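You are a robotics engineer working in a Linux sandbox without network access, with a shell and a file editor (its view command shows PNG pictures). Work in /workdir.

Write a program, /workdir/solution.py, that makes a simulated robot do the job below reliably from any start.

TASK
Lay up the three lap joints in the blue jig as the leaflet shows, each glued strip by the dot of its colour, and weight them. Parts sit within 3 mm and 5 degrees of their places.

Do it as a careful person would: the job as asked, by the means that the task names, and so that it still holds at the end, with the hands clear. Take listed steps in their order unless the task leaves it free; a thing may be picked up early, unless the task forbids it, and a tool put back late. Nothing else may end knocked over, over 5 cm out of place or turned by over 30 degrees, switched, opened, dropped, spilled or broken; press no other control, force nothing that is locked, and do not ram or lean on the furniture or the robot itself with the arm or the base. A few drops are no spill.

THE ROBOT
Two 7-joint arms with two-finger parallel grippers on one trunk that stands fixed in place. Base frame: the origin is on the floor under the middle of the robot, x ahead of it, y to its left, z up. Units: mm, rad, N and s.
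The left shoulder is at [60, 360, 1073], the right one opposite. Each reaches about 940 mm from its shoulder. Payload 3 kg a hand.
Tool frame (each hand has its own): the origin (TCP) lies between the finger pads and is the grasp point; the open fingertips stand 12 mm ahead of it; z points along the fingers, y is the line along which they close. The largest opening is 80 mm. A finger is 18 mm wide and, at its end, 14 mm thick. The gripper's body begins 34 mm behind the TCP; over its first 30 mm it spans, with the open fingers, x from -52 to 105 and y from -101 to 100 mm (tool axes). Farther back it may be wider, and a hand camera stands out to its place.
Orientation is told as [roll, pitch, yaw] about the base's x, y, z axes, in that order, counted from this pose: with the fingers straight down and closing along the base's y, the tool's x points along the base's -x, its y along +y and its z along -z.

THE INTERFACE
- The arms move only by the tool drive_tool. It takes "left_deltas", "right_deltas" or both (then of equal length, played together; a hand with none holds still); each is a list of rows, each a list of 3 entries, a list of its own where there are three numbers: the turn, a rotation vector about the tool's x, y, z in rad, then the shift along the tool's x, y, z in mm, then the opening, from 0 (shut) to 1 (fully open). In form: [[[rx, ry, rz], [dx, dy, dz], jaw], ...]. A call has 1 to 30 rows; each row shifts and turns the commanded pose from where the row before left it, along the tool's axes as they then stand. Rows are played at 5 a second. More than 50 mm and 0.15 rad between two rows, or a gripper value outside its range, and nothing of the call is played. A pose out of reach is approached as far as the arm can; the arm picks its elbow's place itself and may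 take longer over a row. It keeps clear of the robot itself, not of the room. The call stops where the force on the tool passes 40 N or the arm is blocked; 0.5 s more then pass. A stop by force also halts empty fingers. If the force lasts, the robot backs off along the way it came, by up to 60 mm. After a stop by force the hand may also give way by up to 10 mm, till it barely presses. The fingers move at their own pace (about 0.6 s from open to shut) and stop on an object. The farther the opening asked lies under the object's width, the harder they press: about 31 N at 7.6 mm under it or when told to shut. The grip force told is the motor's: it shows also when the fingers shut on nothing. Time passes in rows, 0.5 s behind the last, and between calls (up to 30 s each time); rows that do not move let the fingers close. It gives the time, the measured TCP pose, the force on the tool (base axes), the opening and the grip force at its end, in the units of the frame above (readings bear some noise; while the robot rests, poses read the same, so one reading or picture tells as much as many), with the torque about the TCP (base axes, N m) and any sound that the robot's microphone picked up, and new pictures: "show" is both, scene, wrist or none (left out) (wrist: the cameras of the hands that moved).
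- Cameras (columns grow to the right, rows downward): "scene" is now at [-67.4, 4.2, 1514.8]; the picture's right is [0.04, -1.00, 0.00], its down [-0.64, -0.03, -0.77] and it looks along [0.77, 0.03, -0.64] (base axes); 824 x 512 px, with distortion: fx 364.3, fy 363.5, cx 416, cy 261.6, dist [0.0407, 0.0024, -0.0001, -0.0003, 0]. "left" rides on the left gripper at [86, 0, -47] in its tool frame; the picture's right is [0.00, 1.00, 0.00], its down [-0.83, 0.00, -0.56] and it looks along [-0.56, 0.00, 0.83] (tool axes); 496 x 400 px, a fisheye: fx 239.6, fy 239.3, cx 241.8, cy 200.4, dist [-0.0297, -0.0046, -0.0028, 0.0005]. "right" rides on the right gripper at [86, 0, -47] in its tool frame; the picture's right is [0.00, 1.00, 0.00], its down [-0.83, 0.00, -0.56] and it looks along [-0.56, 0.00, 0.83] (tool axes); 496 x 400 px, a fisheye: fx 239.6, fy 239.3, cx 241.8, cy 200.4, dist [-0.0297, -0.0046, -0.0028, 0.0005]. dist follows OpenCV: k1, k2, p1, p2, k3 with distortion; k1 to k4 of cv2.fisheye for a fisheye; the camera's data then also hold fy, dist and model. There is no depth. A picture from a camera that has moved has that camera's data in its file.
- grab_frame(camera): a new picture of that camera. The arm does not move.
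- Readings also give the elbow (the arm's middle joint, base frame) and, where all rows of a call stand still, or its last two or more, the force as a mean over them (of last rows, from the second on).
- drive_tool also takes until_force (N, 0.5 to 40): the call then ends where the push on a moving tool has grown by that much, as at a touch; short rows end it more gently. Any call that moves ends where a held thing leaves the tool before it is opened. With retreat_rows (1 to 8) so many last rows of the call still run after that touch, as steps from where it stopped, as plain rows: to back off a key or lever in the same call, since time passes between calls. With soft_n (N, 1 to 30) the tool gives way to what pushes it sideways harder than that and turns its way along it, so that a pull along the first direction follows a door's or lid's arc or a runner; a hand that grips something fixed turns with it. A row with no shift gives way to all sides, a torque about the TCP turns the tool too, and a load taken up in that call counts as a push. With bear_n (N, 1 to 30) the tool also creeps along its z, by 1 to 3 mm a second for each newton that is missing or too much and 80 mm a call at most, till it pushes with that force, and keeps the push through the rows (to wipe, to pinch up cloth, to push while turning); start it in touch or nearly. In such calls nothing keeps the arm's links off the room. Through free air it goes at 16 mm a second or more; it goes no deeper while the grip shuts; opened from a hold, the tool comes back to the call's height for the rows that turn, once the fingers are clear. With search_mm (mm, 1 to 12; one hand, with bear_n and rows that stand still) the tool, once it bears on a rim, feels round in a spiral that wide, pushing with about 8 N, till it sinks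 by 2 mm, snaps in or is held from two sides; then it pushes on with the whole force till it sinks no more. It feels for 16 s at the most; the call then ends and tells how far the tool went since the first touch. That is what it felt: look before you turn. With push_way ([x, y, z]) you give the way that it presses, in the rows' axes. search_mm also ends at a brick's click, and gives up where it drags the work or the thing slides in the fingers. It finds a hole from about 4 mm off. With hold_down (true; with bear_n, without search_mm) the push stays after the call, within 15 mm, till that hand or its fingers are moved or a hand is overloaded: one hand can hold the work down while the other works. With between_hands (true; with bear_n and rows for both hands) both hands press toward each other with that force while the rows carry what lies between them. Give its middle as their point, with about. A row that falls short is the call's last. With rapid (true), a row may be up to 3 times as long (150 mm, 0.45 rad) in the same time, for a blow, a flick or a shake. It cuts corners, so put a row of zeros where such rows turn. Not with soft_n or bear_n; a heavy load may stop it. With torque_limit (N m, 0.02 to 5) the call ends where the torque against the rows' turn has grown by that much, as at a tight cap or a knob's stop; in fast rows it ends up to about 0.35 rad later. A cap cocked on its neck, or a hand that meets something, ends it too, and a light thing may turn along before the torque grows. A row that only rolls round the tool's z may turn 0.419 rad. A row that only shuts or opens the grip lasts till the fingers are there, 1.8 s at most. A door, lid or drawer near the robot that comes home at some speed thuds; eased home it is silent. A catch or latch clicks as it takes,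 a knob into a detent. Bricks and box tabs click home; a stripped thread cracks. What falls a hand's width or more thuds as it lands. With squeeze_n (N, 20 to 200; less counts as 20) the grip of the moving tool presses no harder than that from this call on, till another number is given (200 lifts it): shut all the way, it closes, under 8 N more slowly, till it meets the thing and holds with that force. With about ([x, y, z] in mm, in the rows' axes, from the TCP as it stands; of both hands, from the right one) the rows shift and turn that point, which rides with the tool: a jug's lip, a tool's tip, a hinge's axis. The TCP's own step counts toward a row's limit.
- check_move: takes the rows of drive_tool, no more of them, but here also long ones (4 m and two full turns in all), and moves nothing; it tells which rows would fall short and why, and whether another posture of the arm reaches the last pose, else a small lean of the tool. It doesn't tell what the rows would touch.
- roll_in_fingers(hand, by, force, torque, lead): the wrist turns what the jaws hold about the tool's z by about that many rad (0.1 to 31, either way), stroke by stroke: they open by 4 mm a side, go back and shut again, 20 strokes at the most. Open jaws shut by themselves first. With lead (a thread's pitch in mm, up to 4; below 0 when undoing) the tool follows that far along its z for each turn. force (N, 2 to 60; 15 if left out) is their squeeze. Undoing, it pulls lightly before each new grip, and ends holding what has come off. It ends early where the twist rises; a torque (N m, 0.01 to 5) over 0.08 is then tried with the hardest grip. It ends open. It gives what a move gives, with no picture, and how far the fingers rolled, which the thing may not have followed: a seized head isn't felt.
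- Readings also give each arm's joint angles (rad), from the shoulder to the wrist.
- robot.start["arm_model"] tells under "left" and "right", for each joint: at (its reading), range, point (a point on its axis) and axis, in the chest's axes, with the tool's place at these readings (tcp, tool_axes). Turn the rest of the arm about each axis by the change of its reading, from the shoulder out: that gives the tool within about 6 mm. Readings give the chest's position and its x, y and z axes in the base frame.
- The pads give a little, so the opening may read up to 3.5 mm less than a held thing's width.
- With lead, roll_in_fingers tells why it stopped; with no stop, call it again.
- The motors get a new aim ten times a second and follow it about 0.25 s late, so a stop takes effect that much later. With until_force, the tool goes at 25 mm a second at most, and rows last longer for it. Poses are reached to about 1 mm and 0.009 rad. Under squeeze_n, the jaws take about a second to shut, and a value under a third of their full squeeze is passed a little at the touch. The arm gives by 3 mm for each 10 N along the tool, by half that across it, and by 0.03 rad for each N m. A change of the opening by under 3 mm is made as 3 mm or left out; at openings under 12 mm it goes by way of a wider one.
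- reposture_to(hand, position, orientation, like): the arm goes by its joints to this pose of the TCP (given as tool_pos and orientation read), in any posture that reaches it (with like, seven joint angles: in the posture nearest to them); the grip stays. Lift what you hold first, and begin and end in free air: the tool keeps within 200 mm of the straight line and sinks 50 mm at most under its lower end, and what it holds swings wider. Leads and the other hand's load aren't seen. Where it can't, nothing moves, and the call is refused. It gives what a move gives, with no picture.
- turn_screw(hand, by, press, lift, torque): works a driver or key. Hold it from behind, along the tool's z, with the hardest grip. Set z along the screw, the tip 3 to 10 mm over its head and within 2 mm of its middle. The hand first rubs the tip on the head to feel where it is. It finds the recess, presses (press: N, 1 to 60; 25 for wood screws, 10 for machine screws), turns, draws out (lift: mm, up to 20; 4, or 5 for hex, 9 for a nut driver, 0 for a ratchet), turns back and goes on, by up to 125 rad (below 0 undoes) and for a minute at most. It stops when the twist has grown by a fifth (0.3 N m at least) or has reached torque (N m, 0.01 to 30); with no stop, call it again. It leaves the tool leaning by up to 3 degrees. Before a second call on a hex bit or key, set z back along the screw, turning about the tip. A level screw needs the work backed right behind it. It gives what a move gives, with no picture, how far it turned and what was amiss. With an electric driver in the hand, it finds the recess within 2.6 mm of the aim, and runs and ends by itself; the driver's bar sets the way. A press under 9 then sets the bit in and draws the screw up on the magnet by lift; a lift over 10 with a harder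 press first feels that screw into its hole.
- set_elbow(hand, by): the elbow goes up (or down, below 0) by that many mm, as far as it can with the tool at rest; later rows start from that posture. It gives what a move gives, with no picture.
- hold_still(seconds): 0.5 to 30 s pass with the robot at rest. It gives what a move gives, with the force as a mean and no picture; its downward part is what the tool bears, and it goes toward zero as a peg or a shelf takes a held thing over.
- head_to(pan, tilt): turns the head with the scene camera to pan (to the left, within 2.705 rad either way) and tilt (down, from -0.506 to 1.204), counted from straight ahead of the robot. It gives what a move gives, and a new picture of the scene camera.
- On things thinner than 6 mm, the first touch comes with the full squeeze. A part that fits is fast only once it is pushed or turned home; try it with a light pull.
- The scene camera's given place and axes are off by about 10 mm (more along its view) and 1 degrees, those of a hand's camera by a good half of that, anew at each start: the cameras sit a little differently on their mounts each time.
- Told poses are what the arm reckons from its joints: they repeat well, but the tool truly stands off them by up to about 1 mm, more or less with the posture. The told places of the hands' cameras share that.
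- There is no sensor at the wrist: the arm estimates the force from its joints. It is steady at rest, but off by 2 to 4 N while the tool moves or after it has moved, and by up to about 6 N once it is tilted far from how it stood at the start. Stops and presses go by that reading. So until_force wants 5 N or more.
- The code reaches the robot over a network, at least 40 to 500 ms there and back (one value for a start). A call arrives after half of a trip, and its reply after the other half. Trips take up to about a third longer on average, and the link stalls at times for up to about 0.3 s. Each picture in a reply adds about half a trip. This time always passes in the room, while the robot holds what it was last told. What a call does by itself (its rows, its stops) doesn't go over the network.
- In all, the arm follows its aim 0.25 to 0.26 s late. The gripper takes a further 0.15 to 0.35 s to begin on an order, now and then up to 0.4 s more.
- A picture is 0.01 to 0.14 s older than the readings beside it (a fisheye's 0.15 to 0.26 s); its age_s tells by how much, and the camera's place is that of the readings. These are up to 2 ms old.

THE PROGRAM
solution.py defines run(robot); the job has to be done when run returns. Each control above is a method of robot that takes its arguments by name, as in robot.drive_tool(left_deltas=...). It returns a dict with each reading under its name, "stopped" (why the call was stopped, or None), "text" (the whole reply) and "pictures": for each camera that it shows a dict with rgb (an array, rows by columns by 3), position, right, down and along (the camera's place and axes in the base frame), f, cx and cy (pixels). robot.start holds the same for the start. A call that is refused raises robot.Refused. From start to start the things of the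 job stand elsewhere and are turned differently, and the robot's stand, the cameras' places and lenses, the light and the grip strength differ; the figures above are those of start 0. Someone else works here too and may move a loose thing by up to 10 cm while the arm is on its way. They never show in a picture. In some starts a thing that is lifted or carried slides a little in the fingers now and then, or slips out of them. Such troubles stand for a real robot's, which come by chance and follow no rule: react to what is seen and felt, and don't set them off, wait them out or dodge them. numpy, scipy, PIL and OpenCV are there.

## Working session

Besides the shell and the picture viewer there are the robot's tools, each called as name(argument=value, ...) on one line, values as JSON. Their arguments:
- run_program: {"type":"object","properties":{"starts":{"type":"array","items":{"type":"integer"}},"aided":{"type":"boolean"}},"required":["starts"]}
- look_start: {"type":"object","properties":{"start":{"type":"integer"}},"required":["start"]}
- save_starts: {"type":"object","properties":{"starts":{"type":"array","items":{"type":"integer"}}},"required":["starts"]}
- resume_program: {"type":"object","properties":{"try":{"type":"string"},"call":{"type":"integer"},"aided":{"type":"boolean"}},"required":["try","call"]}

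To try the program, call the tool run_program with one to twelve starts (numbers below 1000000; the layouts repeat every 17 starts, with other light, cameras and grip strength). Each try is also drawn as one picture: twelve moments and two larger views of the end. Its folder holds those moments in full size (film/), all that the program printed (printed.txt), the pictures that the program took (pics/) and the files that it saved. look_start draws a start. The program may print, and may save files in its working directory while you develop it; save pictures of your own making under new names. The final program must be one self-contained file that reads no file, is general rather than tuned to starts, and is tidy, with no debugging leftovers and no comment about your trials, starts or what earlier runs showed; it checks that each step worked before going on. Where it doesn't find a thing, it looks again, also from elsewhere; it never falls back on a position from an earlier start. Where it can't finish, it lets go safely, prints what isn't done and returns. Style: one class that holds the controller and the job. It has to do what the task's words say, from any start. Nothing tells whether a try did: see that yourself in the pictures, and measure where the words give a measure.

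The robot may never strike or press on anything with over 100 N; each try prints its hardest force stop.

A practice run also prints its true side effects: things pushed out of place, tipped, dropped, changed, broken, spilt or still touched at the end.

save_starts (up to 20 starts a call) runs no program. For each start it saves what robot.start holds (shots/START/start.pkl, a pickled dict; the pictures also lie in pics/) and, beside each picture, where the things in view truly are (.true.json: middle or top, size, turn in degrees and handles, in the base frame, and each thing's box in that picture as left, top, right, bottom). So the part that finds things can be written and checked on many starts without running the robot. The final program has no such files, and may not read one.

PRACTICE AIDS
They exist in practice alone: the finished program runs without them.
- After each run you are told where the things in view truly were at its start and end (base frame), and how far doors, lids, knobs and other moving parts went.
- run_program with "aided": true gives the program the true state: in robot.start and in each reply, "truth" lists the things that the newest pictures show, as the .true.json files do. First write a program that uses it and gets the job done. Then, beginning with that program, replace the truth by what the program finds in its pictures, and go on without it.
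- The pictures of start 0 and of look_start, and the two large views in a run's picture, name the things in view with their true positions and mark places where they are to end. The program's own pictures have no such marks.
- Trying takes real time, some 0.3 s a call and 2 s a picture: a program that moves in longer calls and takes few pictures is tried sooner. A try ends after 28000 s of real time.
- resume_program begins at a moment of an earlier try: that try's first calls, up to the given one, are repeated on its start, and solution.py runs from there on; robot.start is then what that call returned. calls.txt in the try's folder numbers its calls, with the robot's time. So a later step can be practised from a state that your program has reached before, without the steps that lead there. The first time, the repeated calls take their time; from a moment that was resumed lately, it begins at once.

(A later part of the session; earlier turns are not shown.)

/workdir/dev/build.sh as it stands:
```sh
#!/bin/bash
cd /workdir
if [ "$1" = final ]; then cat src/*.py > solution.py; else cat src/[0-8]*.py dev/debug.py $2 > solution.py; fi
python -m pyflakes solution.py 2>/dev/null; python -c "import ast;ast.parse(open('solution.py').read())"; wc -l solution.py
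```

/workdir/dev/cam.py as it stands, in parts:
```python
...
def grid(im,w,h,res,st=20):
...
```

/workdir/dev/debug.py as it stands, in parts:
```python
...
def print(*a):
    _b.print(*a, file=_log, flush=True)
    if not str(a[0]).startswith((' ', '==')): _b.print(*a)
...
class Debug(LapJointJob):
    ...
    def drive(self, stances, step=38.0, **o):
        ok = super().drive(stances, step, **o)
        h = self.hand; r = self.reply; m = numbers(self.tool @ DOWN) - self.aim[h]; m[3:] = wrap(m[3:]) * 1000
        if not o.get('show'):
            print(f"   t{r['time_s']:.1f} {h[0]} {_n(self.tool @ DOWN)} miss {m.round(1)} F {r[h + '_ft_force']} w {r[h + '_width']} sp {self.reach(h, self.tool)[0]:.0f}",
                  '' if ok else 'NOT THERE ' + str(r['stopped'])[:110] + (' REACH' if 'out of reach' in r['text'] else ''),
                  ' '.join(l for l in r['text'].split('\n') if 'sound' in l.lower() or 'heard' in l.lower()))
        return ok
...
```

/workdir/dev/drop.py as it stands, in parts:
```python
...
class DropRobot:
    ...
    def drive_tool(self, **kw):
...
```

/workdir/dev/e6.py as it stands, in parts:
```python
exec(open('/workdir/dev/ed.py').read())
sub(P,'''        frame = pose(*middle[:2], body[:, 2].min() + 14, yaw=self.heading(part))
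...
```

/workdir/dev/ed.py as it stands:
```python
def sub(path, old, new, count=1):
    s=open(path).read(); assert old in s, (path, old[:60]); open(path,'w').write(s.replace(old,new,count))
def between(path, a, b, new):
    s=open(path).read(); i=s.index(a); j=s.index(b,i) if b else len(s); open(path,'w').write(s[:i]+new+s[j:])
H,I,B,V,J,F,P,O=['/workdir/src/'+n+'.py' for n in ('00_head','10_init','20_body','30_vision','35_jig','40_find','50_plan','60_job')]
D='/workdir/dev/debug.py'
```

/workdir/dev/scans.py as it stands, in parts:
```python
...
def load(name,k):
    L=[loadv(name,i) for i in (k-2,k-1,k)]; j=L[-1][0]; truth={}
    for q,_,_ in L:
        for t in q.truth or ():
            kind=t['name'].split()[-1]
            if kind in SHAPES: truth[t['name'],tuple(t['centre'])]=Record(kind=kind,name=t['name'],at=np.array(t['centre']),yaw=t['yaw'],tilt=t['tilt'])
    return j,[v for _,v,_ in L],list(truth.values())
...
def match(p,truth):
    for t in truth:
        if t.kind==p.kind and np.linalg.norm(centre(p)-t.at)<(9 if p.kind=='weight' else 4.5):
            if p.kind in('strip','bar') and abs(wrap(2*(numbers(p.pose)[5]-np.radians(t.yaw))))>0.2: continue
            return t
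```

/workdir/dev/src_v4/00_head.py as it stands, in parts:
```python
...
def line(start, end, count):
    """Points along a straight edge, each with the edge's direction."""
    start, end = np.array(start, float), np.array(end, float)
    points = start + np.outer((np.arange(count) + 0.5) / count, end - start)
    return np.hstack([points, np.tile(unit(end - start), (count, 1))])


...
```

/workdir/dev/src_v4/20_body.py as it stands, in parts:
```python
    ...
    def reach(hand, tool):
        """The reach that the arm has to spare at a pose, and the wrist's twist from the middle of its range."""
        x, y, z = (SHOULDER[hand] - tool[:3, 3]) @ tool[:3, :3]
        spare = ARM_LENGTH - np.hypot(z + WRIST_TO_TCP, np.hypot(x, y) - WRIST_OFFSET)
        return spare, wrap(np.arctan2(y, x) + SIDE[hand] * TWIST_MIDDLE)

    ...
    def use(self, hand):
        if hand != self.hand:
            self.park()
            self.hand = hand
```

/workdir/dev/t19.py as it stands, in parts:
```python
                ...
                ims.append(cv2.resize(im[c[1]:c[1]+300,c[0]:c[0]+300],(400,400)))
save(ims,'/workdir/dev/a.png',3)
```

```bash
cd /workdir && grep -nE " 21[3-9]\.[0-9] s" runs/020_start3/calls.txt; sed -n 1,48p runs/020_start3/log.txt | cut -c1-170 | grep -v "sup "; cat > solution.py <<'EOF'
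import numpy as np
def run(robot):
    s=robot.start
    print(s['text'])
    print({k:(v['range'] ,v['at']) if isinstance(v,dict) else None for k,v in enumerate(s.get('arm_model',{}).get('left',{}).get('joints',[]))})
    rows=[[[0,0,0],[-25,0,0],0]]*9
    r=robot.check_move(left_deltas=rows); print(r['text'] if isinstance(r,dict) else r)
    for i in range(9):
        r=robot.drive_tool(left_deltas=rows[:1]); print(r['left_tool_pos'], r['left_joint angles'], r['left_elbow'], [l for l in r['text'].split('\n') if 'reach' in l])
EOF
```

```text
72:72 213.3 s drive_tool
73:73 214.8 s drive_tool
74:74 217.3 s drive_tool
75:75 218.4 s drive_tool
76:76 219.5 s drive_tool
   t3.3 l [429.60 479.60 1130.60 | -0.1 0.1 0.0] miss [-0.4 -0.4  0.6 -2.   2.   0. ] F [-0.5, -0.3, -0.2] w 79.9 sp 318  
   t5.8 r [429.40 -480.20 1130.50 | 0.0 -0.0 -0.1] miss [-0.6 -0.2  0.5  0.   0.  -1. ] F [0.5, 0.2, 0.4] w 79.9 sp 319  
   t11.3 r [665.00 -134.10 1000.70 | 0.1 -0.0 20.5] miss [-0.3 -0.1  0.7  2.   0.   0.6] F [-1.0, -1.9, 1.1] w 79.9 sp 146  
    v1 match [713.88 -152.94 853.66 | 0.5 0.0 -90.6] 0.96
   t17.2 r [713.70 -152.70 965.80 | 0.1 17.3 112.3] miss [-0.2  0.2  0.8  2.   2.   2.6] F [-1.0, -2.3, 0.7] w 79.9 sp 117  
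    v2 match [663.60 -113.70 853.64 | 0.1 0.3 -90.6] 0.92
   t23.6 r [579.30 -145.50 960.80 | -0.1 -23.0 20.5] miss [ 0.  -0.3  0.8 -2.  -1.   0.6] F [-1.0, -1.0, 0.1] w 79.9 sp 317  
    v3 match [665.21 -118.27 854.97 | 0.2 0.1 -90.7] 0.90
   t29.2 r [652.90 -101.50 975.70 | 0.0 -0.3 -54.2] miss [-0.6  0.6  0.7  0.  -5.  -3.4] F [-0.9, -0.1, 1.0] w 79.9 sp 150  
    v4 match [661.63 -120.27 853.88 | 0.1 -0.2 -90.7] 0.97
   t34.0 r [642.60 -128.10 1015.30 | 0.3 -0.1 21.7] miss [-0.4 -0.4  0.3  5.  -2.  -0.2] F [-0.2, 0.7, 0.0] w 79.9 sp 160  
    v5 match [665.01 -118.07 853.60 | 0.3 -0.0 -90.6] 0.96
   t39.8 r [664.60 -118.10 980.90 | 0.1 17.2 113.8] miss [-0.4 -0.   0.9  2.   0.   6.8] F [-1.7, -1.1, -1.2] w 79.9 sp 145  
    v6 match [663.20 -113.92 853.32 | 0.2 0.2 -90.6] 0.90
   t46.3 r [580.00 -146.20 975.70 | 0.1 -22.8 21.5] miss [ 0.4  1.   0.7  2.   2.  -4.2] F [0.0, -1.2, 0.2] w 79.9 sp 314  
    v7 match [664.98 -118.29 854.85 | 0.2 0.1 -90.7] 0.90
   t52.0 r [653.40 -102.40 990.10 | 0.2 0.2 -52.8] miss [ 0.5 -0.   0.1  4.   4.  -0.2] F [-1.1, -0.8, 0.3] w 79.9 sp 148  
    v8 match [661.70 -119.93 853.83 | 0.1 -0.2 -90.7] 0.97
  calibrated [661.98 -116.87 854.26 | 0.0 -0.0 -90.1] res 0.16 [0.60 -1.28 -1.57 | 0.1 0.4 -0.4]
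   t56.6 r [641.90 -407.10 999.70 | 0.2 5.7 0.4] miss [-0.1 -0.2 -0.6  3.  -1.   7. ] F [-1.6, -0.3, 0.6] w 79.9 sp 184  
   t60.2 r [576.60 -433.90 979.90 | 0.0 -17.4 17.5] miss [ 0.6 -0.4 -0.4  0.  -4.   6. ] F [-1.4, -0.4, -0.1] w 79.9 sp 329  
  detect [ 661.98 -406.87] v10 6.7s lacking []
   t70.5 r [431.20 -481.40 1128.70 | 0.3 -0.2 0.0] miss [ 1.2 -1.4 -1.3  5.  -4.   0. ] F [-0.9, -1.3, -0.2] w 79.9 sp 319  
   t75.9 l [640.50 -99.60 1001.60 | 0.2 -0.1 -38.3] miss [ 0.4 -0.1  1.3  3.  -2.   1.9] F [0.3, 0.2, -1.1] w 79.9 sp 53  
    v11 match [665.17 -116.64 859.98 | 0.8 0.3 -90.2] 0.97
   t82.4 l [641.00 -98.50 965.70 | -0.3 17.3 -130.4] miss [-0.3 -0.6  0.4 -6.   2.  -6.1] F [1.3, 0.8, 2.7] w 79.9 sp 59  
    v12 match [658.71 -120.90 858.59 | 0.2 -0.7 -90.3] 0.96
   t88.7 l [588.20 -65.00 960.60 | -0.2 -22.9 -38.4] miss [ 0.   0.   0.3 -3.   0.  -0.1] F [0.4, 0.4, 1.6] w 79.9 sp 201  
    v13 match [662.80 -115.13 860.44 | 0.8 0.3 -89.8] 0.95
   t94.2 l [628.40 -113.00 975.40 | 0.1 0.1 36.0] miss [-1.  -0.4  0.1  2.   2.  -2.1] F [0.5, 1.9, 1.1] w 79.9 sp 58  
    v14 match [662.29 -112.04 859.34 | 0.1 0.8 -90.1] 0.90
  calibrated [660.78 -115.83 853.48 | 0.0 -0.0 -89.9] res 0.23 [-0.62 -4.24 2.90 | 0.6 -0.4 -0.6]
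   t99.8 l [641.10 173.10 999.60 | -0.2 5.9 0.1] miss [ 0.3 -1.1  0.1 -4.   3.   2. ] F [-0.1, 1.2, -1.4] w 79.9 sp 159  
   t104.2 l [574.60 147.80 979.60 | -0.3 -17.1 17.3] miss [-0.2  0.2  0.1 -5.   2.   2. ] F [3.6, 1.1, 1.4] w 79.9 sp 286  
  detect [660.78 174.17] v16 6.7s lacking []
```

resume_program(try="020_start3", call=73)

```text
start 3: the program ran to its end; ended at 226 s after 10 calls; force stops 0; side effects: lj laminate low is still touched; picture: runs/021_start3/film.png
truly, at the start (base frame, mm): bonding jig middle [710.0, -150.0, 864.0], turned -90.0 degrees; glued aluminium strip middle [764.0, 78.0, 847.0], turned -94.0 degrees; spacer disc middle [739.0, -409.0, 847.0], turned -102.0 degrees; plain aluminium strip middle [772.0, 198.0, 847.0], turned -94.0 degrees; plunger weight middle [804.0, -423.0, 873.0], turned -102.0 degrees; glued copper strip middle [656.0, 205.0, 847.0], turned -94.0 degrees; spacer disc middle [727.0, -463.0, 847.0], turned -102.0 degrees; plain copper strip middle [706.0, 82.0, 847.0], turned -94.0 degrees; plunger weight middle [792.0, -477.0, 873.0], turned -102.0 degrees; glued laminate strip middle [714.0, 202.0, 847.0], turned -94.0 degrees; spacer disc middle [716.0, -517.0, 847.0], turned -102.0 degrees; plain laminate strip middle [648.0, 86.0, 847.0], turned -94.0 degrees; plunger weight middle [780.0, -531.0, 873.0], turned -102.0 degrees; guide bar middle [669.0, -450.0, 851.0], turned -102.0 degrees; parts board middle [704.0, 142.0, 838.0], turned -94.0 degrees; parts board middle [724.0, -462.0, 853.0], turned -102.0 degrees
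truly, at the end (base frame, mm): bonding jig middle [661.0, -116.0, 864.0], turned -90.0 degrees; glued aluminium strip middle [764.0, 78.0, 847.0], turned -94.0 degrees; spacer disc middle [739.0, -409.0, 847.0], turned -102.0 degrees; plain aluminium strip middle [772.0, 198.0, 847.0], turned -94.0 degrees; plunger weight middle [804.0, -423.0, 873.0], turned -102.0 degrees; glued copper strip middle [656.0, 205.0, 847.0], turned -94.0 degrees; spacer disc middle [727.0, -463.0, 847.0], turned -102.0 degrees; plain copper strip middle [706.0, 82.0, 847.0], turned -94.0 degrees; plunger weight middle [792.0, -477.0, 873.0], turned -102.0 degrees; glued laminate strip middle [705.0, 13.0, 863.0], turned -92.0 degrees; spacer disc middle [716.0, -517.0, 847.0], turned -102.0 degrees; plain laminate strip middle [648.0, 86.0, 847.0], turned -94.0 degrees; plunger weight middle [780.0, -531.0, 873.0], turned -102.0 degrees; guide bar middle [669.0, -450.0, 851.0], turned -102.0 degrees; parts board middle [704.0, 142.0, 838.0], turned -94.0 degrees; leaflet middle [973.0, -171.0, 963.0], turned -86.0 degrees
truly, parts that move: second island drawer slides from 0 (shut) to 360 (open) mm: 0 at the start, 0 to 0 on the way, 0 at the end
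time_s: 214.8
left_tool_pos: [712.2, 150.3, 866.3]
left_orientation: [-0.004, 0.002, -1.614]
left_ft_force: [-1.5, -0.6, 0.0]
left_wrist_torque: [0.06, -0.2, -0.18]
left_width: 24.1
left_grasp_force: 22.9
left_joint angles: [2.601, -1.136, -1.974, 1.578, -1.103, 1.206, -0.757]
left_elbow: [355.9, 450.1, 1177.0]
right_tool_pos: [431.1, -480.8, 1129.0]
right_orientation: [0.004, 0.003, 0.002]
right_ft_force: [-0.8, -0.4, 0.8]
right_wrist_torque: [0.04, -0.08, 0.06]
right_width: 79.9
right_grasp_force: 0.1
right_joint angles: [-0.586, -0.538, 0.232, 2.435, 0.126, 1.241, -0.428]
right_elbow: [-6.9, -293.1, 1386.0]
left joints allow a turn about the tool's z of: [2.793, -2.967]
chest position: [0.0, 0.0, 1073.1]
chest axes: [[1.0, 0.0, 0.0], [0.0, 1.0, 0.0], [0.0, 0.0, 1.0]]
head pan, tilt: [0.0, 0.7]
{}
left hand would fall short: row 6, 7, 8, 9 (row 6: joint 1 at its end (1 is at the shoulder); short by 10.0 mm and 0.0 rad; another posture of the arm reaches the last pose)
[711.5, 125.5, 866.2] [2.656, -1.147, -1.979, 1.541, -1.103, 1.218, -0.733] [362.0, 434.0, 1173.0] []
[709.5, 99.9, 866.7] [2.712, -1.161, -1.981, 1.504, -1.103, 1.227, -0.712] [367.0, 416.9, 1168.9] []
[709.0, 75.7, 866.6] [2.77, -1.175, -1.986, 1.457, -1.103, 1.241, -0.693] [371.0, 400.2, 1163.9] []
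[707.4, 50.7, 866.4] [2.831, -1.19, -1.991, 1.407, -1.101, 1.255, -0.675] [374.0, 382.0, 1158.9] []
[707.0, 25.6, 866.8] [2.859, -1.319, -1.857, 1.335, -1.251, 1.365, -0.634] [382.2, 371.0, 1129.0] []
[704.3, 10.6, 867.5] [2.857, -1.597, -1.538, 1.304, -1.602, 1.592, -0.597] [386.0, 370.1, 1067.0] ['left hand out of reach, approached as far as the arm can: row 1 (row 1: joint 1 at its end (1 is at the shoulder); short by 10.0 mm and 0.0 rad)']
[704.3, 10.7, 867.5] [2.855, -1.599, -1.536, 1.304, -1.602, 1.592, -0.597] [386.0, 370.1, 1067.0] ['left hand out of reach, approached as far as the arm can: row 1 (row 1: joint 1 at its end (1 is at the shoulder); short by 25.0 mm and 0.0 rad)']
[705.0, 10.6, 867.7] [2.857, -1.599, -1.536, 1.3, -1.602, 1.592, -0.602] [385.8, 369.1, 1067.2] ['left hand out of reach, approached as far as the arm can: row 1 (row 1: joint 1 at its end (1 is at the shoulder); short by 25.0 mm and 0.0 rad)']
[704.8, 10.5, 867.5] [2.85, -1.599, -1.538, 1.312, -1.607, 1.583, -0.588] [386.1, 371.9, 1066.8] ['left hand out of reach, approached as far as the arm can: row 1 (row 1: joint 1 at its end (1 is at the shoulder); short by 25.0 mm and 0.0 rad)']
```

```bash
cd /workdir && python - <<'EOF'
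exec(open('/workdir/dev/ed.py').read())
sub(D,'''sp {self.reach(h, self.tool)[0]:.0f}",''','''sp {self.reach(h, self.tool)[0]:.0f} q {np.array(r[h + '_joint angles'])}",''')
import pickle,glob
s=pickle.load(open(sorted(glob.glob('/workdir/shots/*/start.pkl'))[0],'rb'))
import pprint
pprint.pprint(s['arm_model']['left'],width=160,compact=True)
print([ (j['range']) for j in s['arm_model']['right']['joints']] if 'joints' in s['arm_model']['right'] else '')
EOF
dev/build.sh
```

```text
{'at': [0.1035, -0.13491, 0.10856, 2.17241, 0.01641, 1.1034, 0.20298],
 'axis': [[0.0, 0.0, -1.0], [0.1034, 0.9946, 0.0], [0.1339, -0.0139, -0.9909], [0.2096, 0.9777, 0.0146], [-0.8743, 0.1807, 0.4506], [0.2024, 0.9793, -0.0001],
          [0.0001, 0.0, 1.0]],
 'point': [[60.0, 360.0, 0.0], [60.0, 360.0, 0.0], [17.7, 364.4, 313.1], [97.6, 347.1, 324.2], [469.4, 268.9, 224.8], [469.4, 268.9, 224.8],
           [555.6, 251.1, 117.8]],
 'range': [[-2.86234, 2.86234], [-1.72788, 1.72788], [-2.86234, 2.86234], [0.10472, 3.03687], [-2.86234, 2.86234], [-0.57596, 3.12414], [-3.64774, 2.07694]],
 'slides': [False, False, False, False, False, False, False],
 'tcp': [555.6, 251.1, 17.8],
 'tool_axes': [[-1.0, 0.0007, 0.0001], [0.0007, 1.0, 0.0], [-0.0001, 0.0, -1.0]]}

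1569 solution.py
```

run_program(starts=[3,110,111])

```text
start 3: the program ran to its end; ended at 626 s after 283 calls; force stops 0; side effects: none; picture: runs/022_start3/film.png
truly, at the start (base frame, mm): bonding jig middle [710.0, -150.0, 864.0], turned -90.0 degrees; glued aluminium strip middle [764.0, 78.0, 847.0], turned -94.0 degrees; spacer disc middle [739.0, -409.0, 847.0], turned -102.0 degrees; plain aluminium strip middle [772.0, 198.0, 847.0], turned -94.0 degrees; plunger weight middle [804.0, -423.0, 873.0], turned -102.0 degrees; glued copper strip middle [656.0, 205.0, 847.0], turned -94.0 degrees; spacer disc middle [727.0, -463.0, 847.0], turned -102.0 degrees; plain copper strip middle [706.0, 82.0, 847.0], turned -94.0 degrees; plunger weight middle [792.0, -477.0, 873.0], turned -102.0 degrees; glued laminate strip middle [714.0, 202.0, 847.0], turned -94.0 degrees; spacer disc middle [716.0, -517.0, 847.0], turned -102.0 degrees; plain laminate strip middle [648.0, 86.0, 847.0], turned -94.0 degrees; plunger weight middle [780.0, -531.0, 873.0], turned -102.0 degrees; guide bar middle [669.0, -450.0, 851.0], turned -102.0 degrees; parts board middle [704.0, 142.0, 838.0], turned -94.0 degrees; parts board middle [724.0, -462.0, 853.0], turned -102.0 degrees
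truly, at the end (base frame, mm): bonding jig middle [710.0, -150.0, 864.0], turned -90.0 degrees; glued aluminium strip middle [660.0, -106.0, 855.0], turned -90.0 degrees; plain aluminium strip middle [660.0, -193.0, 858.0], turned -90.0 degrees; plunger weight middle [659.0, -151.0, 892.0], turned -103.0 degrees; glued copper strip middle [711.0, -106.0, 855.0], turned -90.0 degrees; plain copper strip middle [710.0, -194.0, 858.0], turned -90.0 degrees; plunger weight middle [709.0, -150.0, 892.0], turned -97.0 degrees; glued laminate strip middle [760.0, -106.0, 855.0], turned -90.0 degrees; spacer disc middle [760.0, -232.0, 855.0], turned -49.0 degrees; plain laminate strip middle [760.0, -194.0, 858.0], turned -90.0 degrees; plunger weight middle [760.0, -150.0, 892.0], turned -72.0 degrees; guide bar middle [710.0, -150.0, 885.0], turned -180.0 degrees; parts board middle [724.0, -462.0, 853.0], turned -102.0 degrees; small dumbbell middle [675.0, -749.0, 875.0], turned -90.0 degrees
truly, parts that move: second island drawer slides from 0 (shut) to 360 (open) mm: 0 at the start, 0 to 0 on the way, 0 at the end
The three lap joints are laid up and weighted.

start 110: the program ran to its end; ended at 625 s after 293 calls; force stops 0; side effects: none; picture: runs/022_start110/film.png
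truly, at the start (base frame, mm): bonding jig middle [710.0, -50.0, 864.0], turned -90.0 degrees; glued aluminium strip middle [752.0, 201.0, 847.0], turned -90.0 degrees; spacer disc middle [690.0, -296.0, 847.0], turned -83.0 degrees; plain aluminium strip middle [752.0, 321.0, 847.0], turned -90.0 degrees; plunger weight middle [755.0, -288.0, 873.0], turned -83.0 degrees; glued copper strip middle [636.0, 321.0, 847.0], turned -90.0 degrees; spacer disc middle [697.0, -351.0, 847.0], turned -83.0 degrees; plain copper strip middle [694.0, 201.0, 847.0], turned -90.0 degrees; plunger weight middle [762.0, -343.0, 873.0], turned -83.0 degrees; glued laminate strip middle [694.0, 321.0, 847.0], turned -90.0 degrees; spacer disc middle [703.0, -406.0, 847.0], turned -83.0 degrees; plain laminate strip middle [636.0, 201.0, 847.0], turned -90.0 degrees; plunger weight middle [769.0, -397.0, 873.0], turned -83.0 degrees; guide bar middle [637.0, -358.0, 851.0], turned -83.0 degrees; parts board middle [688.0, 261.0, 838.0], turned -90.0 degrees; parts board middle [693.0, -351.0, 853.0], turned -83.0 degrees
truly, at the end (base frame, mm): bonding jig middle [710.0, -50.0, 864.0], turned -90.0 degrees; glued aluminium strip middle [660.0, -6.0, 855.0], turned -90.0 degrees; plain aluminium strip middle [660.0, -94.0, 858.0], turned -90.0 degrees; plunger weight middle [659.0, -51.0, 892.0], turned -81.0 degrees; glued copper strip middle [710.0, -6.0, 855.0], turned -90.0 degrees; plain copper strip middle [711.0, -94.0, 858.0], turned -90.0 degrees; plunger weight middle [709.0, -50.0, 892.0], turned -90.0 degrees; glued laminate strip middle [760.0, -6.0, 855.0], turned -90.0 degrees; plain laminate strip middle [760.0, -94.0, 858.0], turned -90.0 degrees; plunger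 weight middle [759.0, -51.0, 892.0], turned -64.0 degrees; guide bar middle [709.0, -50.0, 885.0], turned 0.0 degrees; small dumbbell middle [675.0, -649.0, 875.0], turned -90.0 degrees; small dumbbell middle [675.0, -703.0, 875.0], turned -90.0 degrees; parts board middle [693.0, -352.0, 853.0], turned -83.0 degrees; ageing tube middle [754.0, -649.0, 888.0], turned -90.0 degrees; small dumbbell middle [675.0, -757.0, 875.0], turned -90.0 degrees
truly, parts that move: second island drawer slides from 0 (shut) to 360 (open) mm: 0 at the start, 0 to 0 on the way, 0 at the end
The three lap joints are laid up and weighted.

start 111: the program ran to its end; ended at 647 s after 307 calls; force stops 0; side effects: none; picture: runs/022_start111/film.png
truly, at the start (base frame, mm): bonding jig middle [710.0, -100.0, 864.0], turned -90.0 degrees; glued aluminium strip middle [779.0, 161.0, 847.0], turned -83.0 degrees; spacer disc middle [740.0, -342.0, 847.0], turned -93.0 degrees; plain aluminium strip middle [763.0, 280.0, 847.0], turned -83.0 degrees; plunger weight middle [806.0, -346.0, 873.0], turned -93.0 degrees; glued copper strip middle [648.0, 265.0, 847.0], turned -83.0 degrees; spacer disc middle [737.0, -397.0, 847.0], turned -93.0 degrees; plain copper strip middle [721.0, 153.0, 847.0], turned -83.0 degrees; plunger weight middle [803.0, -401.0, 873.0], turned -93.0 degrees; glued laminate strip middle [705.0, 272.0, 847.0], turned -83.0 degrees; spacer disc middle [734.0, -452.0, 847.0], turned -93.0 degrees; plain laminate strip middle [663.0, 146.0, 847.0], turned -83.0 degrees; plunger weight middle [800.0, -456.0, 873.0], turned -93.0 degrees; guide bar middle [677.0, -394.0, 851.0], turned -93.0 degrees; parts board middle [707.0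, 212.0, 838.0], turned -83.0 degrees; parts board middle [733.0, -397.0, 853.0], turned -93.0 degrees
truly, at the end (base frame, mm): bonding jig middle [709.0, -105.0, 864.0], turned -89.0 degrees; glued aluminium strip middle [658.0, -62.0, 855.0], turned -89.0 degrees; plain aluminium strip middle [660.0, -150.0, 858.0], turned -89.0 degrees; plunger weight middle [657.0, -106.0, 892.0], turned -99.0 degrees; glued copper strip middle [707.0, -62.0, 855.0], turned -89.0 degrees; plain copper strip middle [709.0, -149.0, 858.0], turned -89.0 degrees; plunger weight middle [758.0, -104.0, 892.0], turned -69.0 degrees; glued laminate strip middle [757.0, -60.0, 855.0], turned -89.0 degrees; spacer disc middle [760.0, -186.0, 855.0], turned -44.0 degrees; plain laminate strip middle [760.0, -149.0, 858.0], turned -89.0 degrees; plunger weight middle [707.0, -105.0, 892.0], turned -86.0 degrees; guide bar middle [708.0, -105.0, 885.0], turned -179.0 degrees; small dumbbell middle [675.0, -699.0, 875.0], turned -90.0 degrees; parts board middle [733.0, -397.0, 853.0], turned -93.0 degrees; small dumbbell middle [675.0, -753.0, 875.0], turned -90.0 degrees
truly, parts that move: second island drawer slides from 0 (shut) to 360 (open) mm: 0 at the start, 0 to 0 on the way, 0 at the end
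The three lap joints are laid up and weighted.
```

```bash
cd /workdir && cat > dev/joints.py <<'EOF'
import sys,glob,re,numpy as np
import matplotlib; matplotlib.use('Agg'); import matplotlib.pyplot as plt
runs=sorted(glob.glob(f'/workdir/runs/{sys.argv[1]}_*'))
fig,ax=plt.subplots(len(runs),2,figsize=(16,3*len(runs)),squeeze=False)
for r,a in zip(runs,ax):
    for h,b in zip('lr',a):
        T=[];Q=[]
        for l in open(r+'/log.txt'):
            m=re.match(r'   t([\d.]+) '+h+r' .* q \[(.*?)\]',l)
            if m: T.append(float(m[1]));Q.append([float(x) for x in m[2].split()])
        Q=np.array(Q)
        for k in (0,1,2,4,6): b.plot(T,Q[:,k],'.-',ms=2,label=f'q{k+1}')
        b.set_ylim(-3.2,3.2); b.grid(); b.set_title(r.split('/')[-1]+' '+h,fontsize=8)
ax[0,0].legend(); plt.tight_layout(); plt.savefig('/workdir/dev/a.png',dpi=80)
EOF
python dev/joints.py 022 || echo nomatplotlib; python dev/brief.py 022 | cut -c1-260 | grep -v "bare"
```

```text
nomatplotlib
## 022_start3  cal0.16 SCAN cal0.23 SCAN
   guide bar: r c1.5 o0 r0 p-0 y0 | <v75 bar 0.60> 0.5 sunk -0.2 -0.1 lies 0.4
## 022_start110  cal0.21 SCAN cal0.12 SCAN
## 022_start111  cal0.14 SCAN cal0.16 SCAN
   glued orange strip: l c2.2 o14 r0 p-0 y180 | STOP( stopped in row 6 (left hand): the held thing left the tool; the commanded pose is now the measured one ) SCAN l c2.2 o14 r0 p-0 y180 | 1.1 0.5 sunk -0.5 -0.4 lies 1.5
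   glued silver strip: l c2.2 o14 r0 p-0 y180 | <v33 strip 0.46> <v33 strip 0.46> !!slid v33 [7.24 -0.22 -4.18 | 3.4 -15.8 -0.5] <v33 close 0.47> !!seek jig 0.8 stop <v38 strip 0.54> <v38 strip 0.59> !!slid v38 [-6.09 0.16 -1.46 | -1.7 -4.6 1.0] sunk NOT 5.0 1
   plain green strip: r c2.8 o14 r0 p-0 y180 | <v66 strip 0.57> 0.6 stop sunk 0.2 0.3 lies 0.6Traceback (most recent call last):
  File "/workdir/dev/joints.py", line 2, in <module>
    import matplotlib; matplotlib.use('Agg'); import matplotlib.pyplot as plt
    ^^^^^^^^^^^^^^^^^
ModuleNotFoundError: No module named 'matplotlib'
```

```bash
cd /workdir && cat > dev/joints.py <<'EOF'
import sys,glob,re,numpy as np,cv2
runs=sorted(glob.glob(f'/workdir/runs/{sys.argv[1]}_*'))
W,Hh=700,220
im=np.full((Hh*len(runs),2*W,3),255,np.uint8)
cols={0:(0,0,255),1:(0,160,0),2:(255,0,0),4:(0,160,255),6:(160,160,160)}
for i,r in enumerate(runs):
    for j,h in enumerate('lr'):
        T=[];Q=[]
        for l in open(r+'/log.txt'):
            m=re.match(r'   t([\d.]+) '+h+r' .* q \[(.*?)\]',l)
            if m: T.append(float(m[1]));Q.append([float(x) for x in m[2].split()])
        Q=np.array(Q); x=j*W+np.arange(len(T))*(W-10)/len(T)
        print(r.split('/')[-1],h,'min',Q.min(0).round(1),'max',Q.max(0).round(1))
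        for v in (-2.86,-1,0,1,2.86): y=int(i*Hh+Hh/2-v*33); cv2.line(im,(j*W,y),(j*W+W-10,y),(210,210,210))
        for k,c in cols.items(): cv2.polylines(im,[np.stack([x,i*Hh+Hh/2-Q[:,k]*33],1).astype(np.int32)],False,c,1,cv2.LINE_AA)
        cv2.putText(im,r.split('/')[-1]+' '+h+' q1 red q2 green q3 blue q5 orange q7 grey',(j*W+4,i*Hh+12),0,.4,(0,0,0))
cv2.imwrite('/workdir/dev/a.png',im)
EOF
python dev/joints.py 022; awk '/== LAY glued silver/,/== LAY disc/' runs/022_start111/log.txt | cut -c1-150 | sed -n 9,70p
```

```text
022_start110 l min [-0.1 -0.6 -0.5  1.  -0.6  0.4 -1.6] max [0.7 1.  0.3 2.4 0.3 1.3 1.3]
022_start110 r min [-0.6 -0.6 -0.2  1.  -0.6  0.3 -1.3] max [0.6 1.1 0.6 2.4 0.2 1.3 1.6]
022_start111 l min [-0.4 -0.6 -0.2  1.  -0.6  0.4 -1.5] max [0.7 1.1 0.4 2.4 0.1 1.2 1.3]
022_start111 r min [-0.5 -0.5 -0.2  0.7 -0.5  0.3 -1.5] max [0.5 1.2 0.5 2.4 0.3 1.2 1.3]
022_start3 l min [ 0.1 -0.7 -0.7  0.8 -0.4  0.5 -1.8] max [0.9 1.2 0.1 2.4 0.6 1.3 1.2]
022_start3 r min [-0.5 -0.5 -0.2  1.  -0.5  0.3 -1.4] max [0.4 1.  0.5 2.4 0.3 1.2 1.3]
   t213.1 l [775.80 174.20 852.10 | 0.0 0.1 -82.3] miss [-0.1  1.   0.8  0.   2.   2.1] F [1.4, -0.6, 0.0] w 23.8 sp 68 q [ 0.18  0.86  0.09  1.34 -0.
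  taken
   t214.5 l [775.80 174.40 866.70 | 0.0 0.1 -82.3] miss [-0.1  1.2  0.6  0.   2.   2.1] F [0.6, -1.0, 0.7] w 23.8 sp 68 q [ 0.18  0.83  0.1   1.35 -0.
   t218.2 l [660.00 -40.50 886.70 | -0.1 0.1 -89.9] miss [ 0.4  1.3  0.8 -2.   2.   1. ] F [1.1, -0.4, -0.3] w 24.2 sp 85 q [ 0.47  0.74  0.15  1.45 -
    v33 fit strip [659.31 -55.67 882.74 | 0.0 0.3 90.5] d [-0.21 0.30 0.03 | -0.1 0.3 0.4] sup 0.46 [0.3 0.6 0.4 0.9 0.1]
    v33 fit strip [659.31 -55.67 882.74 | 0.0 0.3 90.5] d [-0.21 0.30 0.03 | -0.1 0.3 0.4] sup 0.46 [0.3 0.6 0.4 0.9 0.1]
    v33 fit strip [659.81 -48.22 878.53 | 3.5 -15.8 89.6] d [-0.36 -0.22 -0.09 | 3.2 0.2 -0.5] sup 0.81 [1.  0.5 1.  1.  0.5]
   !!slid v33 [7.24 -0.22 -4.18 | 3.4 -15.8 -0.5]
    v33 fit close jig [709.12 -100.03 854.60 | -0.2 -0.2 -89.7] d [0.01 -0.55 0.19 | -0.2 -0.2 0.2] sup 0.47 27
   !!seek jig
   t224.0 l [650.40 -85.00 1020.10 | -0.2 -0.1 -0.2] miss [-0.3  0.7  0.  -4.  -2.  -3. ] F [2.1, -1.1, -1.8] w 24.2 sp 51 q [ 0.69  0.67 -0.07  1.23 
    v34 fit close jig [708.16 -105.25 854.06 | 0.0 -0.0 -88.8] d [0.24 0.48 -0.03 | 0.0 -0.0 0.0] sup 0.87 40
   t226.6 l [650.50 -85.10 1020.40 | -0.2 -0.1 -0.2] miss [-0.2  0.6  0.3 -4.  -2.  -3. ] F [2.6, -0.8, -2.2] w 24.2 sp 51 q [ 0.69  0.67 -0.07  1.23 
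   t231.3 l [656.40 -53.10 887.80 | 3.3 -15.9 -88.8] miss [-0.   0.3  0.4 -0.5 -1.   7.7] F [1.4, -1.2, -0.1] w 24.2 sp 122 q [ 0.28  0.7   0.34  1.65
    v35 fit strip [657.31 -61.99 883.10 | 0.4 0.1 90.9] d [-0.31 -0.01 0.55 | 0.2 -0.1 -0.2] sup 0.82 [1.  0.6 1.  1.  0.5]
    v35 fit strip [657.31 -61.99 883.10 | 0.4 0.1 90.9] d [-0.31 -0.01 0.55 | 0.2 -0.1 -0.2] sup 0.82 [1.  0.6 1.  1.  0.5]
    v35 fit strip [657.31 -61.48 883.30 | 0.7 0.0 90.7] d [-0.08 -0.08 -0.21 | 0.6 -0.1 -0.5] sup 0.82 [1.  0.6 1.  1.  0.4]
    v35 fit close jig [708.20 -105.02 854.39 | 0.1 0.1 -88.7] d [-0.23 0.05 0.34 | 0.1 0.1 0.1] sup 0.90 29
   t234.3 l [656.40 -52.80 879.80 | 3.8 -16.0 -89.4] miss [-0.   0.6  0.4 -0.2 -3.  -2.3] F [1.1, -0.3, -0.1] w 24.2 sp 123 q [ 0.28  0.71  0.34  1.66
    v36 fit strip [657.29 -61.96 874.61 | -0.2 0.1 90.9] d [-0.08 0.07 0.55 | 0.3 -0.1 -0.3] sup 0.83 [1.  0.6 1.  1.  0.6]
    v36 fit strip [657.22 -61.89 874.68 | -0.0 0.1 90.7] d [0.30 0.15 0.07 | 0.2 0.0 -0.3] sup 0.82 [1.  0.6 1.  1.  0.5]
    v36 fit strip [657.24 -61.80 874.70 | 0.2 0.1 90.7] d [-0.20 0.06 -0.32 | 0.7 -0.1 -0.5] sup 0.84 [1.  0.6 1.  1.  0.6]
    v36 fit close jig [708.07 -105.19 854.64 | 0.1 0.0 -88.8] d [0.17 -0.13 0.24 | 0.1 0.0 -0.0] sup 0.87 28
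   t237.2 l [656.80 -53.60 877.40 | 3.8 -16.0 -88.9] miss [ 0.4  0.8  1.  -1.2 -3.  -3. ] F [2.3, -0.3, -0.3] w 24.2 sp 123 q [ 0.29  0.71  0.34  1.66
    v37 fit strip [657.57 -62.95 872.13 | -0.2 0.1 91.4] d [-0.18 0.16 0.37 | 0.2 -0.1 -0.2] sup 0.82 [1.  0.6 1.  1.  0.5]
    v37 fit strip [657.58 -62.64 872.23 | -0.1 0.1 91.3] d [0.21 0.06 -0.08 | 0.1 -0.0 -0.1] sup 0.82 [1.  0.6 1.  1.  0.5]
    v37 fit strip [657.57 -63.28 872.05 | 0.0 0.2 91.5] d [0.45 0.16 0.02 | 0.4 0.0 -0.1] sup 0.82 [1.  0.6 1.  1.  0.5]
    v37 fit close jig [708.08 -105.04 854.59 | 0.1 0.1 -88.8] d [-0.15 0.01 -0.05 | 0.1 0.1 -0.0] sup 0.87 28
      misfit 0.80 [-0.59 -0.40 15.53 | -0.2 0.1 0.2]
   t241.5 l [656.70 -53.80 871.50 | 3.9 -15.7 -88.9] miss [0. 0. 0. 0. 0. 0.] F [0.8, -1.1, -0.8] w 24.2 sp 122 q [ 0.29  0.72  0.33  1.66 -0.04  0.59
    v38 fit strip [658.08 -62.62 865.99 | -0.9 0.2 91.7] d [0.40 -0.35 -0.13 | -0.3 0.3 0.1] sup 0.54 [0.2 0.9 0.2 1.  0.4]
    v38 fit strip [656.93 -63.03 866.67 | -0.2 -1.0 90.7] d [0.21 0.65 0.20 | 0.1 -0.8 -0.7] sup 0.59 [0.5 0.8 0.1 0.9 0.6]
    v38 fit strip [657.77 -69.13 864.65 | -2.3 -4.7 92.7] d [-0.63 0.27 -0.29 | -1.7 0.0 0.7] sup 0.99 [0.9 1.  1.  1.  1. ]
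   !!slid v38 [-6.09 0.16 -1.46 | -1.7 -4.6 1.0]
      sunk False 5.0 11.1
   t244.8 l [656.60 -53.80 882.40 | 3.9 -15.7 -88.9] miss [-0.1  0.   0.4  0.   0.   0. ] F [1.3, -0.4, -3.0] w 24.2 sp 123 q [ 0.29  0.7   0.34  1.66
    v39 fit strip [657.58 -69.09 874.88 | -2.4 -4.8 92.9] d [-0.06 0.10 -0.05 | -0.2 -0.1 0.2] sup 0.94 [0.9 0.9 1.  0.9 0.9]
    v39 fit strip [657.58 -69.09 874.88 | -2.4 -4.8 92.9] d [-0.06 0.10 -0.05 | -0.2 -0.1 0.2] sup 0.94 [0.9 0.9 1.  0.9 0.9]
    v39 fit close jig [708.12 -105.04 854.34 | 0.1 0.1 -88.8] d [-0.01 0.04 -0.25 | 0.1 0.1 -0.0] sup 0.87 32
   t247.3 l [656.60 -44.80 877.30 | 1.3 -20.8 -89.9] miss [-0.1  0.   0.3 -1.4 -1.7  0.5] F [0.9, -1.6, 0.4] w 24.2 sp 127 q [ 0.18  0.72  0.43  1.68 
    v40 fit strip [656.63 -60.46 871.48 | 0.2 0.2 91.0] d [0.08 0.28 -0.00 | -0.1 -0.1 0.2] sup 0.93 [0.9 0.8 1.  0.9 1. ]
    v40 fit strip [656.60 -60.39 871.44 | 0.1 0.1 91.1] d [0.21 0.20 0.02 | -0.1 -0.0 0.0] sup 0.92 [1.  0.8 1.  0.8 1. ]
    v40 fit close jig [708.27 -104.88 854.77 | 0.1 0.0 -88.8] d [-0.15 0.15 0.42 | 0.1 0.0 0.0] sup 0.83 26
      misfit 0.88 [0.28 0.70 14.71 | 0.2 0.2 -0.2]
   t249.6 l [657.60 -44.60 877.20 | 1.3 -20.7 -89.9] miss [-0.1  0.2  0.2 -1.4  0.3  0.5] F [0.2, -1.4, -0.6] w 24.2 sp 126 q [ 0.19  0.72  0.43  1.68
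    v41 fit strip [657.67 -60.41 871.41 | 0.1 0.1 91.0] d [0.03 0.16 0.23 | -0.1 -0.2 0.2] sup 0.89 [0.9 1.  1.  0.5 1. ]
    v41 fit strip [657.65 -60.36 871.41 | -0.0 0.1 91.0] d [0.00 -0.10 0.23 | -0.1 -0.1 -0.1] sup 0.89 [0.9 1.  1.  0.5 1. ]
    v41 fit close jig [708.30 -105.11 854.84 | 0.1 -0.0 -88.8] d [0.22 0.03 0.07 | 0.1 -0.0 -0.0] sup 0.83 27
      misfit 0.71 [0.53 -0.32 14.57 | 0.1 0.1 -0.2]
   t254.2 l [657.80 -45.50 862.50 | 1.4 -20.7 -89.9] miss [0. 0. 0. 0. 0. 0.] F [-1.0, -1.1, -0.2] w 24.2 sp 125 q [ 0.19  0.75  0.42  1.67  0.04  0.5
    v42 fit strip [657.41 -61.16 856.27 | 0.0 0.2 90.8] d [0.19 0.53 -0.24 | -0.2 -0.2 -0.0] sup 0.94 [1.  1.  1.  1.  0.7]
    v42 fit strip [657.38 -61.60 856.30 | -0.1 0.2 90.8] d [-0.28 0.39 -0.44 | -0.2 -0.0 -0.2] sup 0.94 [1.  1.  1.  1.  0.7]
      sunk True -0.7 -0.4
   t256.8 l [657.50 -44.50 862.50 | 1.4 -20.8 -89.6] miss [-0.3  1.   0.   0.  -2.   5. ] F [-0.3, -0.5, -1.0] w 33.9 sp 127 q [ 0.19  0.75  0.42  1.6
   t258.8 l [658.20 -44.40 902.50 | 1.4 -20.8 -89.6] miss [ 0.4  1.1  0.   0.  -2.   5. ] F [1.0, 0.6, -1.8] w 33.9 sp 127 q [ 0.18  0.68  0.44  1.68 
    v43 fit close jig [708.15 -105.11 854.28 | 0.1 0.1 -88.8] d [0.00 -0.15 -0.56 | 0.1 0.1 -0.0] sup 0.85 38
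    v43 fit strip [657.49 -62.73 855.94 | -0.1 0.8 91.2] d [-0.31 -0.25 -0.34 | -0.1 0.8 -0.0] sup 0.97 [1.  1.  1.  1.  0.9]
      lies 1.0
== LAY disc of the green joint
```

View /workdir/dev/a.png

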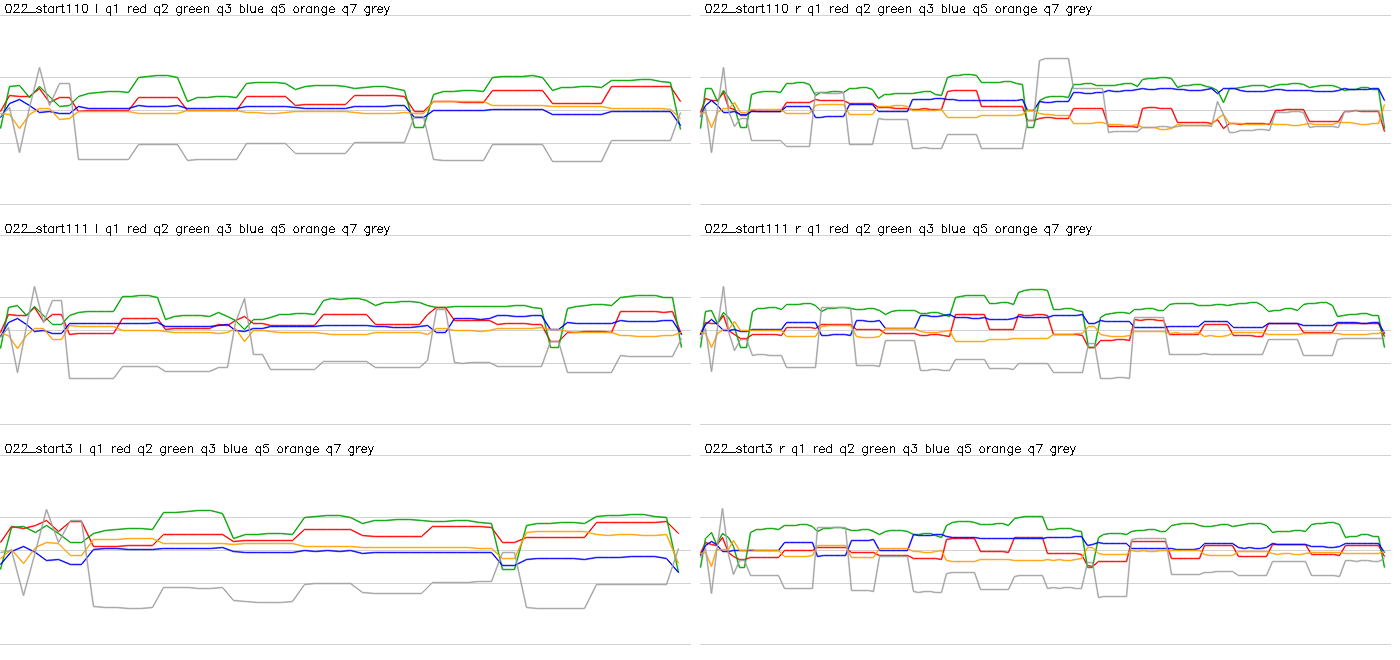

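```bash
cd /workdir && for r in runs/01[2-9]* runs/02*; do [ -f $r/log.txt ] && awk -v r=$(basename $r) '/== LAY/{s=$3" "$4" "$5; n=0} /  taken/{n=0} /misfit/{n=1} /!!slid/{if(n==0) print r, s, $0}' $r/log.txt; done | grep -v "^01[4568]\|^020" | cut -c1-130; grep -c "held thing left" runs/01[2379]*/log.txt runs/022*/log.txt | grep -v ":0"; grep -h "held thing left" runs/01[2379]*/log.txt runs/022*/log.txt | cut -c1-200
```

```text
012_start20 glued orange strip    !!slid v22 [-6.69 -0.61 -2.64 | -0.2 -9.4 0.1]
013_start35 plain green strip    !!slid v58 [-0.61 -0.46 1.22 | 0.0 -0.4 -0.0]
013_start42 glued silver strip    !!slid v30 [-9.97 0.45 -4.20 | -0.1 -13.6 0.3]
013_start43 weight on the    !!slid v97 [-4.55 -0.30 -13.64 | 0.2 -2.2 -0.0]
013_start43 weight on the    !!slid v98 [5.55 0.78 -5.08 | -0.6 3.2 0.0]
017_start55 glued silver strip    !!slid v29 [0.37 -0.05 -3.91 | -0.2 -7.2 0.1]
019_start101 plain green strip    !!slid v55 [0.44 -0.11 -1.65 | 1.7 -4.1 0.1]
019_start103 guide bar     !!slid v74 [2.20 0.46 -1.54 | -0.4 -0.2 -0.0]
019_start107 glued silver strip    !!slid v27 [-10.93 -0.70 -4.19 | -3.0 -12.8 -0.1]
019_start108 disc of the    !!slid v47 [4.05 0.64 -0.37 | 2.5 -1.9 -0.0]
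019_start109 glued green strip    !!slid v15 [-0.24 0.39 -1.87 | -0.8 -4.6 -0.2]
019_start109 guide bar     !!slid v72 [0.36 -0.10 -3.10 | 0.9 0.0 -0.1]
022_start111 glued silver strip    !!slid v33 [7.24 -0.22 -4.18 | 3.4 -15.8 -0.5]
022_start111 weight on the    !!slid v90 [-1.21 0.23 -19.37 | 0.2 1.4 -0.0]
runs/012_start20/log.txt:1
runs/012_start27/log.txt:2
runs/013_start43/log.txt:1
runs/013_start47/log.txt:2
runs/013_start48/log.txt:1
runs/019_start105/log.txt:2
runs/022_start110/log.txt:1
runs/022_start111/log.txt:1
   t449.5 r [668.50 -448.90 895.70 | -0.1 -0.2 77.6] miss [0. 0. 0. 0. 0. 0.] F [-0.7, -0.5, -0.7] w 0.0 sp 192 NOT THERE stopped in row 7 (right hand): the held thing left the tool; the commanded pos
   t100.3 l [809.90 120.40 929.30 | 0.0 -5.2 -90.0] miss [0. 0. 0. 0. 0. 0.] F [0.7, -0.1, 1.5] w 0.0 sp 23 NOT THERE stopped in row 16 (left hand): the held thing left the tool; the commanded pose is
   t101.0 l [809.80 120.30 929.30 | 0.0 -5.3 -89.9] miss [0. 0. 0. 0. 0. 0.] F [1.4, -0.1, 1.4] w 0.0 sp 23 NOT THERE stopped in row 1 (left hand): the held thing left the tool; the commanded pose is 
   t394.5 l [697.10 -0.30 929.20 | 0.0 -4.6 -86.9] miss [0. 0. 0. 0. 0. 0.] F [-2.0, -0.2, 1.3] w 0.0 sp 81 NOT THERE stopped in row 14 (left hand): the held thing left the tool; the commanded pose is
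   t270.1 r [788.20 -345.50 888.00 | -0.3 -9.8 36.0] miss [0. 0. 0. 0. 0. 0.] F [2.5, 0.1, -0.6] w 0.0 sp 107 NOT THERE stopped in row 6 (right hand): the held thing left the tool; the commanded pose 
   t490.0 l [771.40 151.10 925.90 | 0.1 0.2 -89.3] miss [0. 0. 0. 0. 0. 0.] F [0.7, -0.5, -0.1] w 0.0 sp 63 NOT THERE stopped in row 11 (left hand): the held thing left the tool; the commanded pose is
   t279.6 r [624.50 143.00 860.90 | 0.0 -0.0 87.8] miss [0. 0. 0. 0. 0. 0.] F [-0.6, -1.2, -1.3] w 24.1 sp 51 NOT THERE stopped in row 2 (right hand): the held thing left the tool; the commanded pose 
   t404.6 l [750.60 128.10 864.50 | -0.1 -9.9 -93.2] miss [0. 0. 0. 0. 0. 0.] F [-1.5, 1.5, -0.1] w 0.0 sp 87 NOT THERE stopped in row 5 (left hand): the held thing left the tool; the commanded pose i
   t911.0 r [802.10 -419.70 946.00 | 0.1 0.2 41.8] miss [0. 0. 0. 0. 0. 0.] F [0.4, 2.8, -1.0] w 0.0 sp 57 NOT THERE stopped in row 1 (right hand): the held thing left the tool; the commanded pose is 
   t522.4 r [757.00 -288.80 930.40 | 0.0 0.1 48.2] miss [0. 0. 0. 0. 0. 0.] F [1.0, -1.1, 0.0] w 0.0 sp 103 q [-0.39  0.72  0.63  1.54 -0.47  1.04 -0.48] NOT THERE stopped in row 7 (right hand): the h
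   t143.3 l [665.20 180.10 867.50 | -0.3 0.2 -84.9] miss [0. 0. 0. 0. 0. 0.] F [0.6, -1.6, 0.4] w 0.0 sp 175 q [ 0.16  0.52  0.14  1.9  -0.1   0.74 -1.13] NOT THERE stopped in row 6 (left hand): the h
```

```bash
cd /workdir && cat > solution.py <<'EOF'
import numpy as np
def run(robot):
    r=robot.drive_tool(left_deltas=[[[0,0,0],[0,0,-33],1]]*8); print(r['left_tool_pos'], r['left_joint angles'])
    for pos in ([720,360,1130],[620,360,1130]):
        try:
            r=robot.reposture_to(hand='left', position=pos, orientation=[0,0,0], like=[0,0.3,0,1.6,0,1.2,0])
            print(r['text']); break
        except robot.Refused as e: print('refused', e)
    try:
        r=robot.reposture_to(hand='right', position=[720,-360,1130], orientation=[0,0,0], like=[0,0.3,0,1.6,0,1.2,0]); print(r['right_tool_pos'], r['right_joint angles'],r['time_s'], r['stopped'])
    except robot.Refused as e: print('refused', e)
EOF
```

```text
(no output)
```

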